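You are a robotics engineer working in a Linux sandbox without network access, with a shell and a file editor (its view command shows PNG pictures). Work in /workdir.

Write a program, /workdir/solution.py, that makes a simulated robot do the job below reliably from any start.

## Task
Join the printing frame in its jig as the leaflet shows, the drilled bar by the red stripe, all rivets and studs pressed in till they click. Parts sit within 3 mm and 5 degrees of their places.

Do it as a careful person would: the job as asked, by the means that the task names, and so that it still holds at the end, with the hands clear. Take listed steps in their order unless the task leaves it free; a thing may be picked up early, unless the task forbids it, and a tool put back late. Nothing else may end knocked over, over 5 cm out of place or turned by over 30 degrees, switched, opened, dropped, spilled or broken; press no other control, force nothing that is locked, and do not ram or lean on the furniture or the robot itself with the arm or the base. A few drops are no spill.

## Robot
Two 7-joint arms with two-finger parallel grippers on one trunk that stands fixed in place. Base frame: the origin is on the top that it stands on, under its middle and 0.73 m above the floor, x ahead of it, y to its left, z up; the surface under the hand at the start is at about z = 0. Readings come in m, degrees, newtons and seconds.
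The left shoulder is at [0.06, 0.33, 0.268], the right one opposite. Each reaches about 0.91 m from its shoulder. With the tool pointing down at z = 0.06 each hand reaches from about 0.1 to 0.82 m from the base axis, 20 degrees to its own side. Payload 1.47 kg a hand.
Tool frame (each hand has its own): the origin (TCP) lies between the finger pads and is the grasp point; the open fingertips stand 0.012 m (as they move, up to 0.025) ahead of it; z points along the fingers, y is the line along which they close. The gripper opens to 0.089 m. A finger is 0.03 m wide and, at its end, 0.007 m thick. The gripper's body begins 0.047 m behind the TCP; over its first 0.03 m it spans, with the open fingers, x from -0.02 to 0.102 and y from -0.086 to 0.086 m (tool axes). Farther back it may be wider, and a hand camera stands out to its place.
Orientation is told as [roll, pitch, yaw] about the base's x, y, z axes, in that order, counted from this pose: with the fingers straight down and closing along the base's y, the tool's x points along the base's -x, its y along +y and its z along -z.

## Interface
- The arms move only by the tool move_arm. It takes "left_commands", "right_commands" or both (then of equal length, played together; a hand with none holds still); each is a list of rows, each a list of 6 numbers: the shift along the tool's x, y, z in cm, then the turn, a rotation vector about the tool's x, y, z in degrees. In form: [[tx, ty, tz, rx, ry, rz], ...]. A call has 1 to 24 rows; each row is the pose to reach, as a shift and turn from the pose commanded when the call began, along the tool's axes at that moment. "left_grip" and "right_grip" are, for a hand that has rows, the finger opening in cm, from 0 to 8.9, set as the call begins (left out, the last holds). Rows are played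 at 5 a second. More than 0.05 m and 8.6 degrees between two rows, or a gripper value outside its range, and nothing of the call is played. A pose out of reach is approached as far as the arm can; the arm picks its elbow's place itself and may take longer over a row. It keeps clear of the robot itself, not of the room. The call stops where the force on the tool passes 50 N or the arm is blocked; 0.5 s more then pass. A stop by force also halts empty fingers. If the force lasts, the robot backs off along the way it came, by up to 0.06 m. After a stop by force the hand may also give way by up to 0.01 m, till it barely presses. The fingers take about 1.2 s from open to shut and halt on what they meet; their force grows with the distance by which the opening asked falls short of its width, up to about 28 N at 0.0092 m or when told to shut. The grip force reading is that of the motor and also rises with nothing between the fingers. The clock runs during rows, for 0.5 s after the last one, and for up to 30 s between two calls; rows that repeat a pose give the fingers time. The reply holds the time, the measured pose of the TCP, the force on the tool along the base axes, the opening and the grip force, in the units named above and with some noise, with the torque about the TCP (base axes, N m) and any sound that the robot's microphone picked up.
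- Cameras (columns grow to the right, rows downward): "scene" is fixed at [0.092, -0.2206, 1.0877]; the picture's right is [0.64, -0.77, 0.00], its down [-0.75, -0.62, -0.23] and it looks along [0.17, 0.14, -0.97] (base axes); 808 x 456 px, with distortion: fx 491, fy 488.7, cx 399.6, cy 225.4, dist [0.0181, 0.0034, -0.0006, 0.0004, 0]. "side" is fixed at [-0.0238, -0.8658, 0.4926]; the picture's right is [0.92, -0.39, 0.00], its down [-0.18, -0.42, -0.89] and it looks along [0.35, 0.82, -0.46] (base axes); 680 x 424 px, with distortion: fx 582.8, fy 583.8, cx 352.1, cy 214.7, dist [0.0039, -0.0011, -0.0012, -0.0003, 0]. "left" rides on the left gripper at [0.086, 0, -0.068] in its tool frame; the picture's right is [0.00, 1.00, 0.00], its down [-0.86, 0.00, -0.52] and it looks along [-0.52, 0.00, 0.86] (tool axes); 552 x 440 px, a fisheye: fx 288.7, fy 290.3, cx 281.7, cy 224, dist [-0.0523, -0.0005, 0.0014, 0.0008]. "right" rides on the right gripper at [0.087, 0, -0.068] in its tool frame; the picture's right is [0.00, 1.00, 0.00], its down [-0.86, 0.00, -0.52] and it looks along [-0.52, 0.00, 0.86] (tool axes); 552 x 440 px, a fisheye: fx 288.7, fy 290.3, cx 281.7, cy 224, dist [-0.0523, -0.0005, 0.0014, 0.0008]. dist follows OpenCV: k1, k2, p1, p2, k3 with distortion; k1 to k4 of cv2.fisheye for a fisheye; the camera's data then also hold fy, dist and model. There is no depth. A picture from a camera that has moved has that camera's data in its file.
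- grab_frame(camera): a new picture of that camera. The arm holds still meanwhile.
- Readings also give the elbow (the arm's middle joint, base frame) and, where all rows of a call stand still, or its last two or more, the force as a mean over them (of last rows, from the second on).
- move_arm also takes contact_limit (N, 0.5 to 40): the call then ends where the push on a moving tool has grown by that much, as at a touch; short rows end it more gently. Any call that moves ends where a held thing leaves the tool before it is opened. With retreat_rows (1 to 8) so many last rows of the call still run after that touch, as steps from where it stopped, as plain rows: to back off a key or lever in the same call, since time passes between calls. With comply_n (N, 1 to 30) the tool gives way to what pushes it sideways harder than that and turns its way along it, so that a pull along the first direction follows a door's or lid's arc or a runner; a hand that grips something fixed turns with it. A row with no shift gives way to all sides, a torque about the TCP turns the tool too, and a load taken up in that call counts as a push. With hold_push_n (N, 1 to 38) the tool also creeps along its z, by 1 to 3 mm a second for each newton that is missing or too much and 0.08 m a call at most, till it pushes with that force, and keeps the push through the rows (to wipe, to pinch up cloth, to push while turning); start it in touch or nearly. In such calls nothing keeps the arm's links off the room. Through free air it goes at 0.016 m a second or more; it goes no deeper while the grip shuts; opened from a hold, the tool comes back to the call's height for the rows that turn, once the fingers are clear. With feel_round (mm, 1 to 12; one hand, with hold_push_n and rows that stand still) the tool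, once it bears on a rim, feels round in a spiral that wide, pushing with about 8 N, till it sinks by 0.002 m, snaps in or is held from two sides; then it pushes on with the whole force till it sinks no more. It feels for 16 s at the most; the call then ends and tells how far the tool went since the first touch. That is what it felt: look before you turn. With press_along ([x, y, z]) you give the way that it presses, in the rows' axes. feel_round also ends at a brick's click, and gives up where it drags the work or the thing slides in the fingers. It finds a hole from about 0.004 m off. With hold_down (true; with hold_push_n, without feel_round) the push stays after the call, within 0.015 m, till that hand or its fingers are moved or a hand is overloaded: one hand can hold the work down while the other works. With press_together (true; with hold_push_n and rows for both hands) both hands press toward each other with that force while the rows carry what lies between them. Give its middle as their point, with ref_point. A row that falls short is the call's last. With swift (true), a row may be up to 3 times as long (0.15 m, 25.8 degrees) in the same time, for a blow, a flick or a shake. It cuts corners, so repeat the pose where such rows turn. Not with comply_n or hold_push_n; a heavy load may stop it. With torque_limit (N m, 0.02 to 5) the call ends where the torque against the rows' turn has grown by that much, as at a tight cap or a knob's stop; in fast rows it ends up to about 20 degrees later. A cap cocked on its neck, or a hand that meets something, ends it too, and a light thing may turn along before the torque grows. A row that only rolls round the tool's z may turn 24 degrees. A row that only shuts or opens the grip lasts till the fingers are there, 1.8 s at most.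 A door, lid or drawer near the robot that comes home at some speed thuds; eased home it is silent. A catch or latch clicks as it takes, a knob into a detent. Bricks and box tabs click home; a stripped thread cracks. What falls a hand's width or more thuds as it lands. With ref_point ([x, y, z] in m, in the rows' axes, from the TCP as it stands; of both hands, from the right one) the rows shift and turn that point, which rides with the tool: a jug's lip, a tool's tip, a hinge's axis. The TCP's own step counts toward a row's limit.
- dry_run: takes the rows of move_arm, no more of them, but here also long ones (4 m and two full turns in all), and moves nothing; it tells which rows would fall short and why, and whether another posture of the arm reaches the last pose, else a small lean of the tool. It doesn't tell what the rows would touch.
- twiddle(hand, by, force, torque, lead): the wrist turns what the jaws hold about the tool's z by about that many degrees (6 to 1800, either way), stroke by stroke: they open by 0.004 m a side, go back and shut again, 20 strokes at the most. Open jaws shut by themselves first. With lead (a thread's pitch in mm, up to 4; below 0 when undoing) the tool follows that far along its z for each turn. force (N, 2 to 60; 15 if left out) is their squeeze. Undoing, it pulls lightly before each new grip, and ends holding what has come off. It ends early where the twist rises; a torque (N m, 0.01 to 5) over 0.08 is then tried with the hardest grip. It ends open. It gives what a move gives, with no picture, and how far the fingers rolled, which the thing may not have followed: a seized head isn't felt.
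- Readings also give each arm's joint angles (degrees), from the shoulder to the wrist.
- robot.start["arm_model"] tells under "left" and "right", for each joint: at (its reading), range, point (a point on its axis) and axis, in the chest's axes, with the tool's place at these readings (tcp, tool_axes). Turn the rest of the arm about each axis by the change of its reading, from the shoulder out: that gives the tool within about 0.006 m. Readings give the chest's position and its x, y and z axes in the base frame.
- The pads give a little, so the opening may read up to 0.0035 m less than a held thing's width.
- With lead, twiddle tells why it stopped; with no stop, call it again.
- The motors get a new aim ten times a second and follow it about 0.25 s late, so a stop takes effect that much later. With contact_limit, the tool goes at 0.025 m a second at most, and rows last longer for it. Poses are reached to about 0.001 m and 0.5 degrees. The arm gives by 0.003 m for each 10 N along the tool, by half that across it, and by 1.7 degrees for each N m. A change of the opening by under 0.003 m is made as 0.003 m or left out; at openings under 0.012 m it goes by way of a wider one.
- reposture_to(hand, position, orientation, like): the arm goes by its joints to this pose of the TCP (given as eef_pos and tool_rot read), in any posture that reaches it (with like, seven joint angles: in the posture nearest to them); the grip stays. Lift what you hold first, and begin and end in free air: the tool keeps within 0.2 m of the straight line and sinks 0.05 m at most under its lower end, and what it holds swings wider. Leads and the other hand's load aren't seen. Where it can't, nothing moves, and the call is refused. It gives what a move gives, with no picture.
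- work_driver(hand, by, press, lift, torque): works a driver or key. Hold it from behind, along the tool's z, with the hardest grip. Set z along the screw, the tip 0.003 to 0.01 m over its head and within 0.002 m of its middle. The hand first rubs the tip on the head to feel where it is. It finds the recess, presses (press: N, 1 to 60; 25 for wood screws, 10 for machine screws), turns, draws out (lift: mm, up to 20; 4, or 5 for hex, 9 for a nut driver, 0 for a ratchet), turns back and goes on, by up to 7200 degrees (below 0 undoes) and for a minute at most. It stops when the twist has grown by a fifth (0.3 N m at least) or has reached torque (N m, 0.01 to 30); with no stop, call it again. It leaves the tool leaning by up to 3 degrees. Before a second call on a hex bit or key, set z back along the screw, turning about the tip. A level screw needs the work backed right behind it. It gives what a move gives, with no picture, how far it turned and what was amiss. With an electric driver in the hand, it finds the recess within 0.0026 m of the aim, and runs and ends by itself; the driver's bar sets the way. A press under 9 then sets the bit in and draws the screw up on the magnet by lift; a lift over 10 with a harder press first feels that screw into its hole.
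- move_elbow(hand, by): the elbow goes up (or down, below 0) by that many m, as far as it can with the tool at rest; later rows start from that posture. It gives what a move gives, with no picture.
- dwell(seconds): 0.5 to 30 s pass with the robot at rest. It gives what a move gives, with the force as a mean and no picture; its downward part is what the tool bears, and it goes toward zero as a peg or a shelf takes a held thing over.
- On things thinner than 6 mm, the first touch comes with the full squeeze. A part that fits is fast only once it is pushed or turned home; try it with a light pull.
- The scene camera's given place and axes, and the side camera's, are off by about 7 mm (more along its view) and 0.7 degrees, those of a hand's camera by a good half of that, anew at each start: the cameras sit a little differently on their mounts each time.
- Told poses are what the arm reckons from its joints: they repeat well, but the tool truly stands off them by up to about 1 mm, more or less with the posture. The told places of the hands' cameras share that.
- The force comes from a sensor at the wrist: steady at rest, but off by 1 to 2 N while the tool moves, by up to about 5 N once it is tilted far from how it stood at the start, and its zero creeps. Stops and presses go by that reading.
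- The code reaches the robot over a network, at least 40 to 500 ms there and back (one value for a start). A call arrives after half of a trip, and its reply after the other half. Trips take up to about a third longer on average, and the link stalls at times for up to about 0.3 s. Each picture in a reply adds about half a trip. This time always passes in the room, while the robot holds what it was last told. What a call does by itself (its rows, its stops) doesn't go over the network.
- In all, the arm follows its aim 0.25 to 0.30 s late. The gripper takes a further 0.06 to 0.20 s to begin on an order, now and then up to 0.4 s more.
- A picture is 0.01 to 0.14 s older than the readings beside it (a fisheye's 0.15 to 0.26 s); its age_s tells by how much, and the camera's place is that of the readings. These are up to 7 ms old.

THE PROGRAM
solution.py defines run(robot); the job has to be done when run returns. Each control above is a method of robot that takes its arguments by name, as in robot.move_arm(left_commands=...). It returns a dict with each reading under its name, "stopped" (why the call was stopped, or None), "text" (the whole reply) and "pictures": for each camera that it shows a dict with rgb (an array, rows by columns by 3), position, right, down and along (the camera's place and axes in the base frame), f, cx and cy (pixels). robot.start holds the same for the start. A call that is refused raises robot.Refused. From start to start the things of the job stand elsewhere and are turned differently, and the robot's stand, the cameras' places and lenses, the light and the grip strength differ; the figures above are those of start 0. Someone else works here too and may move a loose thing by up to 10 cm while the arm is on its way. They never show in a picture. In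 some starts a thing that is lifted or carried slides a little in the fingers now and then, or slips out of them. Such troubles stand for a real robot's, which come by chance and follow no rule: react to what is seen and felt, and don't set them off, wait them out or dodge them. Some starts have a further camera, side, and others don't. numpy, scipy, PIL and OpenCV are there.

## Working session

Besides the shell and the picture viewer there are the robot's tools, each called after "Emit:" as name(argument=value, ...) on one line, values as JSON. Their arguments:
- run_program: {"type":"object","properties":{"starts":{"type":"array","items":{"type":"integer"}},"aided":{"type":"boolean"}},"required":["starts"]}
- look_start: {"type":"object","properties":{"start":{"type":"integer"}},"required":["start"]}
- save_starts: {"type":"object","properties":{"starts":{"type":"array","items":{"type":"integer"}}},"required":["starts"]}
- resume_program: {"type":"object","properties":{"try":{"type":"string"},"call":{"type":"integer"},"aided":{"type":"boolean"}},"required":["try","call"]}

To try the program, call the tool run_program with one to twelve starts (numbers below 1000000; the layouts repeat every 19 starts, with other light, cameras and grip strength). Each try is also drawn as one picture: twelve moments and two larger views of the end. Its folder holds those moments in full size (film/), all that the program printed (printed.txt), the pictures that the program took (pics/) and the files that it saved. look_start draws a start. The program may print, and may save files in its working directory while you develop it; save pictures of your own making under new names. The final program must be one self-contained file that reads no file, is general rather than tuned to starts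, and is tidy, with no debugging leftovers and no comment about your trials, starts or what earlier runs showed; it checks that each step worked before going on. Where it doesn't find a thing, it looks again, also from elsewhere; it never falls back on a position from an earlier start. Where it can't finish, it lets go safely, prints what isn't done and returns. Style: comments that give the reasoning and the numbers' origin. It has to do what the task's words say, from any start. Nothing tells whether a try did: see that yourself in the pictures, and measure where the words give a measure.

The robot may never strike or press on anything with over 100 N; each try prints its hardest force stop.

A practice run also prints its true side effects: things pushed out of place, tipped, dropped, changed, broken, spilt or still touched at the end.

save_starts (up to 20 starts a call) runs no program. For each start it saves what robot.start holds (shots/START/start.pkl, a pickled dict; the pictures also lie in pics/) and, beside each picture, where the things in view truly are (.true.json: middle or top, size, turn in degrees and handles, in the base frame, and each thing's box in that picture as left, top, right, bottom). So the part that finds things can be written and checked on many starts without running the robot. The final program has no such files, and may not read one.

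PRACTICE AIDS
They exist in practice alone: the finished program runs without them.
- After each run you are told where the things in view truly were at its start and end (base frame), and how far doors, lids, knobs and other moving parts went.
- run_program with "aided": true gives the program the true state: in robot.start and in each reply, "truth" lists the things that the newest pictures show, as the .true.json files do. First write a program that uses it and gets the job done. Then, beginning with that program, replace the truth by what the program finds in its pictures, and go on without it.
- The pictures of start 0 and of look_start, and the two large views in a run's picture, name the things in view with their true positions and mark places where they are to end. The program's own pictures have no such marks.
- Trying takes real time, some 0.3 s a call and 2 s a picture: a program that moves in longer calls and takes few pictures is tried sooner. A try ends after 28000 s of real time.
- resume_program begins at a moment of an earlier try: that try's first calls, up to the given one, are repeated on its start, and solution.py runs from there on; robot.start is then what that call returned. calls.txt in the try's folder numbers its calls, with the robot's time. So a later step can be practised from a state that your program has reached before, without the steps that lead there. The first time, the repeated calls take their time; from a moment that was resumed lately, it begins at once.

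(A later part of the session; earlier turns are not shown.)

Emit:
run_program(starts=[113,114,115,116,117,118,119])

```text
start 113: the program ran to its end; ended at 974 s after 490 calls; force stops 0; side effects: none; picture: runs/025_start113/film.png
truly, at the start (base frame, m): frame jig middle [0.308, -0.011, 0.015], turned -90.0 degrees; short bar middle [0.315, 0.413, 0.019], turned -150.0 degrees; drilled long bar middle [0.291, 0.311, 0.021], turned 5.0 degrees; short bar middle [0.296, 0.254, 0.021], turned 5.0 degrees; plain long bar middle [0.302, 0.196, 0.021], turned 5.0 degrees; black push rivet middle [0.258, -0.199, 0.007], turned -44.0 degrees; black push rivet middle [0.233, -0.381, 0.016], turned 138.0 degrees; black push rivet middle [0.286, -0.203, 0.007], turned -134.0 degrees; black push rivet middle [0.279, -0.386, 0.016], turned -39.0 degrees; red register stud middle [0.354, -0.294, 0.036], turned -92.0 degrees; red register stud middle [0.352, -0.354, 0.036], turned -92.0 degrees; frame leaflet middle [0.588, 0.029, 0.133], turned -82.0 degrees; rivet board middle [0.288, -0.322, 0.017], turned -92.0 degrees; timber board middle [0.297, 0.283, 0.009], turned -85.0 degrees
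truly, at the end (base frame, m): frame jig middle [0.308, -0.011, 0.015], turned -90.0 degrees; short bar middle [0.309, 0.106, 0.024], turned 180.0 degrees; drilled long bar middle [0.401, -0.011, 0.024], turned 90.0 degrees; short bar middle [0.309, -0.128, 0.024], turned 180.0 degrees; plain long bar middle [0.217, -0.01, 0.024], turned 90.0 degrees; black push rivet middle [0.401, -0.128, 0.031], turned -44.0 degrees; black push rivet middle [0.217, -0.127, 0.031], turned 10.0 degrees; black push rivet middle [0.217, 0.107, 0.031], turned 149.0 degrees; black push rivet middle [0.401, 0.106, 0.031], turned -75.0 degrees; red register stud middle [0.401, 0.039, 0.039], turned -179.0 degrees; red register stud middle [0.401, -0.061, 0.039], turned 41.0 degrees; rivet board middle [0.288, -0.322, 0.017], turned -92.0 degrees; timber board middle [0.297, 0.283, 0.009], turned -85.0 degrees
The frame is joined.

start 114: the program ran to its end; ended at 924 s after 522 calls; force stops 0; side effects: none; picture: runs/025_start114/film.png
truly, at the start (base frame, m): frame jig middle [0.308, -0.011, 0.015], turned -90.0 degrees; short bar middle [0.356, 0.383, 0.021], turned 176.0 degrees; drilled long bar middle [0.31, 0.322, 0.021], turned -2.0 degrees; short bar middle [0.307, 0.264, 0.021], turned -2.0 degrees; plain long bar middle [0.305, 0.206, 0.021], turned -2.0 degrees; black push rivet middle [0.296, -0.226, 0.007], turned 63.0 degrees; black push rivet middle [0.271, -0.378, 0.028], turned -90.0 degrees; black push rivet middle [0.297, -0.196, 0.007], turned 35.0 degrees; black push rivet middle [0.373, -0.432, 0.008], turned -67.0 degrees; red register stud middle [0.401, -0.318, 0.036], turned -90.0 degrees; red register stud middle [0.401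, -0.378, 0.036], turned -90.0 degrees; frame leaflet middle [0.578, 0.023, 0.133], turned -91.0 degrees; rivet board middle [0.336, -0.348, 0.017], turned -90.0 degrees; timber board middle [0.311, 0.293, 0.009], turned -92.0 degrees
truly, at the end (base frame, m): frame jig middle [0.308, -0.011, 0.015], turned -90.0 degrees; short bar middle [0.309, 0.107, 0.024], turned 0.0 degrees; drilled long bar middle [0.401, -0.01, 0.024], turned 90.0 degrees; short bar middle [0.309, -0.127, 0.024], turned -180.0 degrees; plain long bar middle [0.217, -0.01, 0.024], turned -90.0 degrees; black push rivet middle [0.217, 0.107, 0.031], turned 98.0 degrees; black push rivet middle [0.401, -0.127, 0.031], turned 120.0 degrees; black push rivet middle [0.401, 0.107, 0.031], turned -138.0 degrees; black push rivet middle [0.217, -0.127, 0.031], turned -104.0 degrees; red register stud middle [0.401, 0.04, 0.039], turned 177.0 degrees; red register stud middle [0.401, -0.06, 0.039], turned -3.0 degrees; rivet board middle [0.336, -0.348, 0.017], turned -90.0 degrees; timber board middle [0.311, 0.293, 0.009], turned -92.0 degrees
fourth rivet: the rivet has slipped out of the fingers
The frame is joined.

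start 115: the program ran to its end; ended at 809 s after 448 calls; force stops 0; side effects: none; picture: runs/025_start115/film.png
truly, at the start (base frame, m): frame jig middle [0.358, -0.061, 0.015], turned -90.0 degrees; short bar middle [0.319, 0.35, 0.021], turned 2.0 degrees; drilled long bar middle [0.297, 0.265, 0.021], turned 178.0 degrees; short bar middle [0.31, 0.211, 0.021], turned 6.0 degrees; plain long bar middle [0.316, 0.153, 0.021], turned 6.0 degrees; black push rivet middle [0.289, -0.249, 0.007], turned 169.0 degrees; black push rivet middle [0.356, -0.479, 0.016], turned 104.0 degrees; black push rivet middle [0.351, -0.25, 0.007], turned 177.0 degrees; black push rivet middle [0.405, -0.467, 0.028], turned -120.0 degrees; red register stud middle [0.491, -0.447, 0.036], turned -120.0 degrees; red register stud middle [0.461, -0.499, 0.036], turned -120.0 degrees; frame leaflet middle [0.635, -0.005, 0.133], turned -89.0 degrees; rivet board middle [0.419, -0.441, 0.017], turned -120.0 degrees; timber board middle [0.31, 0.24, 0.009], turned -84.0 degrees
truly, at the end (base frame, m): frame jig middle [0.358, -0.061, 0.015], turned -90.0 degrees; short bar middle [0.359, 0.057, 0.024], turned 180.0 degrees; drilled long bar middle [0.451, -0.06, 0.024], turned -90.0 degrees; short bar middle [0.359, -0.178, 0.024], turned 180.0 degrees; plain long bar middle [0.267, -0.06, 0.024], turned 90.0 degrees; black push rivet middle [0.267, -0.177, 0.031], turned -56.0 degrees; black push rivet middle [0.267, 0.057, 0.031], turned 7.0 degrees; black push rivet middle [0.451, 0.057, 0.031], turned 113.0 degrees; black push rivet middle [0.451, -0.177, 0.031], turned -129.0 degrees; red register stud middle [0.451, -0.01, 0.039], turned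 -129.0 degrees; red register stud middle [0.451, -0.11, 0.039], turned -112.0 degrees; rivet board middle [0.419, -0.441, 0.017], turned -120.0 degrees; timber board middle [0.31, 0.24, 0.009], turned -84.0 degrees
The frame is joined.

start 116: the program ran to its end; ended at 979 s after 469 calls; force stops 0; side effects: none; picture: runs/025_start116/film.png
truly, at the start (base frame, m): frame jig middle [0.358, -0.061, 0.015], turned -90.0 degrees; short bar middle [0.344, 0.359, 0.018], turned 16.0 degrees; drilled long bar middle [0.304, 0.257, 0.021], turned 2.0 degrees; short bar middle [0.306, 0.199, 0.021], turned 2.0 degrees; plain long bar middle [0.308, 0.141, 0.021], turned 2.0 degrees; black push rivet middle [0.309, -0.253, 0.007], turned 25.0 degrees; black push rivet middle [0.357, -0.472, 0.016], turned -34.0 degrees; black push rivet middle [0.372, -0.239, 0.007], turned -50.0 degrees; black push rivet middle [0.404, -0.455, 0.028], turned -120.0 degrees; red register stud middle [0.49, -0.435, 0.036], turned -120.0 degrees; red register stud middle [0.46, -0.487, 0.036], turned -120.0 degrees; rivet board middle [0.418, -0.429, 0.017], turned -120.0 degrees; frame leaflet middle [0.63, -0.075, 0.133], turned -99.0 degrees; timber board middle [0.308, 0.228, 0.009], turned -88.0 degrees
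truly, at the end (base frame, m): frame jig middle [0.358, -0.061, 0.015], turned -90.0 degrees; short bar middle [0.359, 0.056, 0.024], turned 0.0 degrees; drilled long bar middle [0.451, -0.06, 0.024], turned 90.0 degrees; short bar middle [0.358, -0.178, 0.024], turned 180.0 degrees; plain long bar middle [0.267, -0.06, 0.024], turned 90.0 degrees; black push rivet middle [0.267, 0.057, 0.031], turned -144.0 degrees; black push rivet middle [0.267, -0.177, 0.031], turned 16.0 degrees; black push rivet middle [0.451, 0.057, 0.031], turned 139.0 degrees; black push rivet middle [0.451, -0.177, 0.031], turned 163.0 degrees; red register stud middle [0.451, -0.01, 0.039], turned -152.0 degrees; red register stud middle [0.451, -0.11, 0.039], turned -109.0 degrees; rivet board middle [0.418, -0.429, 0.017], turned -120.0 degrees; timber board middle [0.308, 0.228, 0.009], turned -88.0 degrees
The frame is joined.

start 117: the program ran to its end; ended at 943 s after 466 calls; force stops 0; side effects: none; picture: runs/025_start117/film.png
truly, at the start (base frame, m): frame jig middle [0.315, -0.047, 0.015], turned -76.0 degrees; short bar middle [0.268, 0.407, 0.02], turned 16.0 degrees; drilled long bar middle [0.32, 0.319, 0.021], turned 5.0 degrees; short bar middle [0.325, 0.262, 0.021], turned 5.0 degrees; plain long bar middle [0.289, 0.19, 0.021], turned 10.0 degrees; black push rivet middle [0.244, -0.283, 0.028], turned -91.0 degrees; black push rivet middle [0.244, -0.415, 0.007], turned 64.0 degrees; black push rivet middle [0.309, -0.285, 0.028], turned -91.0 degrees; black push rivet middle [0.313, -0.429, 0.007], turned 74.0 degrees; red register stud middle [0.374, -0.286, 0.036], turned -91.0 degrees; red register stud middle [0.372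, -0.346, 0.036], turned -91.0 degrees; frame leaflet middle [0.595, 0.0, 0.133], turned -92.0 degrees; rivet board middle [0.308, -0.315, 0.017], turned -91.0 degrees; timber board middle [0.325, 0.291, 0.009], turned -85.0 degrees
truly, at the end (base frame, m): frame jig middle [0.315, -0.047, 0.015], turned -76.0 degrees; short bar middle [0.344, -0.16, 0.024], turned 14.0 degrees; drilled long bar middle [0.405, -0.024, 0.024], turned 104.0 degrees; short bar middle [0.287, 0.067, 0.024], turned -166.0 degrees; plain long bar middle [0.226, -0.068, 0.024], turned -76.0 degrees; black push rivet middle [0.198, 0.045, 0.031], turned 92.0 degrees; black push rivet middle [0.255, -0.182, 0.031], turned 78.0 degrees; black push rivet middle [0.433, -0.138, 0.031], turned -126.0 degrees; black push rivet middle [0.377, 0.089, 0.031], turned -61.0 degrees; red register stud middle [0.393, 0.024, 0.039], turned -87.0 degrees; red register stud middle [0.417, -0.073, 0.039], turned -123.0 degrees; rivet board middle [0.308, -0.315, 0.017], turned -91.0 degrees; timber board middle [0.325, 0.291, 0.009], turned -85.0 degrees
plain long bar: the plain bar has slipped out of the fingers
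The frame is joined.

start 118: the program ran to its end; ended at 852 s after 426 calls; force stops 0; side effects: none; picture: runs/025_start118/film.png
truly, at the start (base frame, m): frame jig middle [0.358, -0.061, 0.015], turned -90.0 degrees; short bar middle [0.371, 0.353, 0.021], turned -24.0 degrees; drilled long bar middle [0.347, 0.3, 0.021], turned -24.0 degrees; short bar middle [0.324, 0.247, 0.021], turned -24.0 degrees; plain long bar middle [0.301, 0.194, 0.021], turned -24.0 degrees; black push rivet middle [0.296, -0.376, 0.028], turned -70.0 degrees; black push rivet middle [0.376, -0.537, 0.007], turned 50.0 degrees; black push rivet middle [0.311, -0.272, 0.007], turned -76.0 degrees; black push rivet middle [0.366, -0.449, 0.016], turned -167.0 degrees; red register stud middle [0.418, -0.332, 0.036], turned -70.0 degrees; red register stud middle [0.438, -0.388, 0.036], turned -70.0 degrees; frame leaflet middle [0.628, -0.041, 0.133], turned -90.0 degrees; rivet board middle [0.367, -0.382, 0.017], turned -70.0 degrees; timber board middle [0.338, 0.272, 0.009], turned -114.0 degrees
truly, at the end (base frame, m): frame jig middle [0.358, -0.061, 0.015], turned -90.0 degrees; short bar middle [0.359, 0.056, 0.024], turned 0.0 degrees; drilled long bar middle [0.451, -0.06, 0.024], turned 90.0 degrees; short bar middle [0.359, -0.177, 0.024], turned 180.0 degrees; plain long bar middle [0.267, -0.06, 0.024], turned 90.0 degrees; black push rivet middle [0.451, -0.177, 0.031], turned 60.0 degrees; black push rivet middle [0.451, 0.057, 0.031], turned -13.0 degrees; black push rivet middle [0.267, 0.057, 0.031], turned -177.0 degrees; black push rivet middle [0.267, -0.177, 0.031], turned -12.0 degrees; red register stud middle [0.451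, -0.01, 0.039], turned -20.0 degrees; red register stud middle [0.451, -0.11, 0.039], turned -140.0 degrees; rivet board middle [0.367, -0.382, 0.017], turned -70.0 degrees; timber board middle [0.338, 0.272, 0.009], turned -114.0 degrees
The frame is joined.

start 119: the program ran to its end; ended at 988 s after 504 calls; force stops 0; side effects: none; picture: runs/025_start119/film.png
truly, at the start (base frame, m): frame jig middle [0.308, -0.011, 0.015], turned -90.0 degrees; short bar middle [0.311, 0.416, 0.019], turned 36.0 degrees; drilled long bar middle [0.282, 0.313, 0.021], turned 5.0 degrees; short bar middle [0.287, 0.255, 0.021], turned 5.0 degrees; plain long bar middle [0.292, 0.197, 0.021], turned 5.0 degrees; black push rivet middle [0.256, -0.246, 0.028], turned -84.0 degrees; black push rivet middle [0.266, -0.409, 0.007], turned 123.0 degrees; black push rivet middle [0.298, -0.168, 0.013], turned 119.0 degrees; black push rivet middle [0.302, -0.328, 0.016], turned 141.0 degrees; red register stud middle [0.385, -0.233, 0.036], turned -84.0 degrees; red register stud middle [0.391, -0.292, 0.036], turned -84.0 degrees; frame leaflet middle [0.585, -0.051, 0.133], turned -90.0 degrees; rivet board middle [0.323, -0.269, 0.017], turned -84.0 degrees; timber board middle [0.287, 0.284, 0.009], turned -85.0 degrees
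truly, at the end (base frame, m): frame jig middle [0.308, -0.011, 0.015], turned -90.0 degrees; short bar middle [0.309, 0.107, 0.024], turned 180.0 degrees; drilled long bar middle [0.401, -0.01, 0.024], turned 90.0 degrees; short bar middle [0.309, -0.128, 0.024], turned 0.0 degrees; plain long bar middle [0.217, -0.01, 0.024], turned 90.0 degrees; black push rivet middle [0.401, -0.127, 0.031], turned -134.0 degrees; black push rivet middle [0.217, 0.107, 0.031], turned -3.0 degrees; black push rivet middle [0.401, 0.107, 0.031], turned 82.0 degrees; black push rivet middle [0.217, -0.127, 0.031], turned 23.0 degrees; red register stud middle [0.401, 0.04, 0.039], turned 27.0 degrees; red register stud middle [0.401, -0.06, 0.039], turned -54.0 degrees; rivet board middle [0.323, -0.269, 0.017], turned -84.0 degrees; timber board middle [0.287, 0.284, 0.009], turned -85.0 degrees
second short bar: the short bar isn't where it was
The frame is joined.
```

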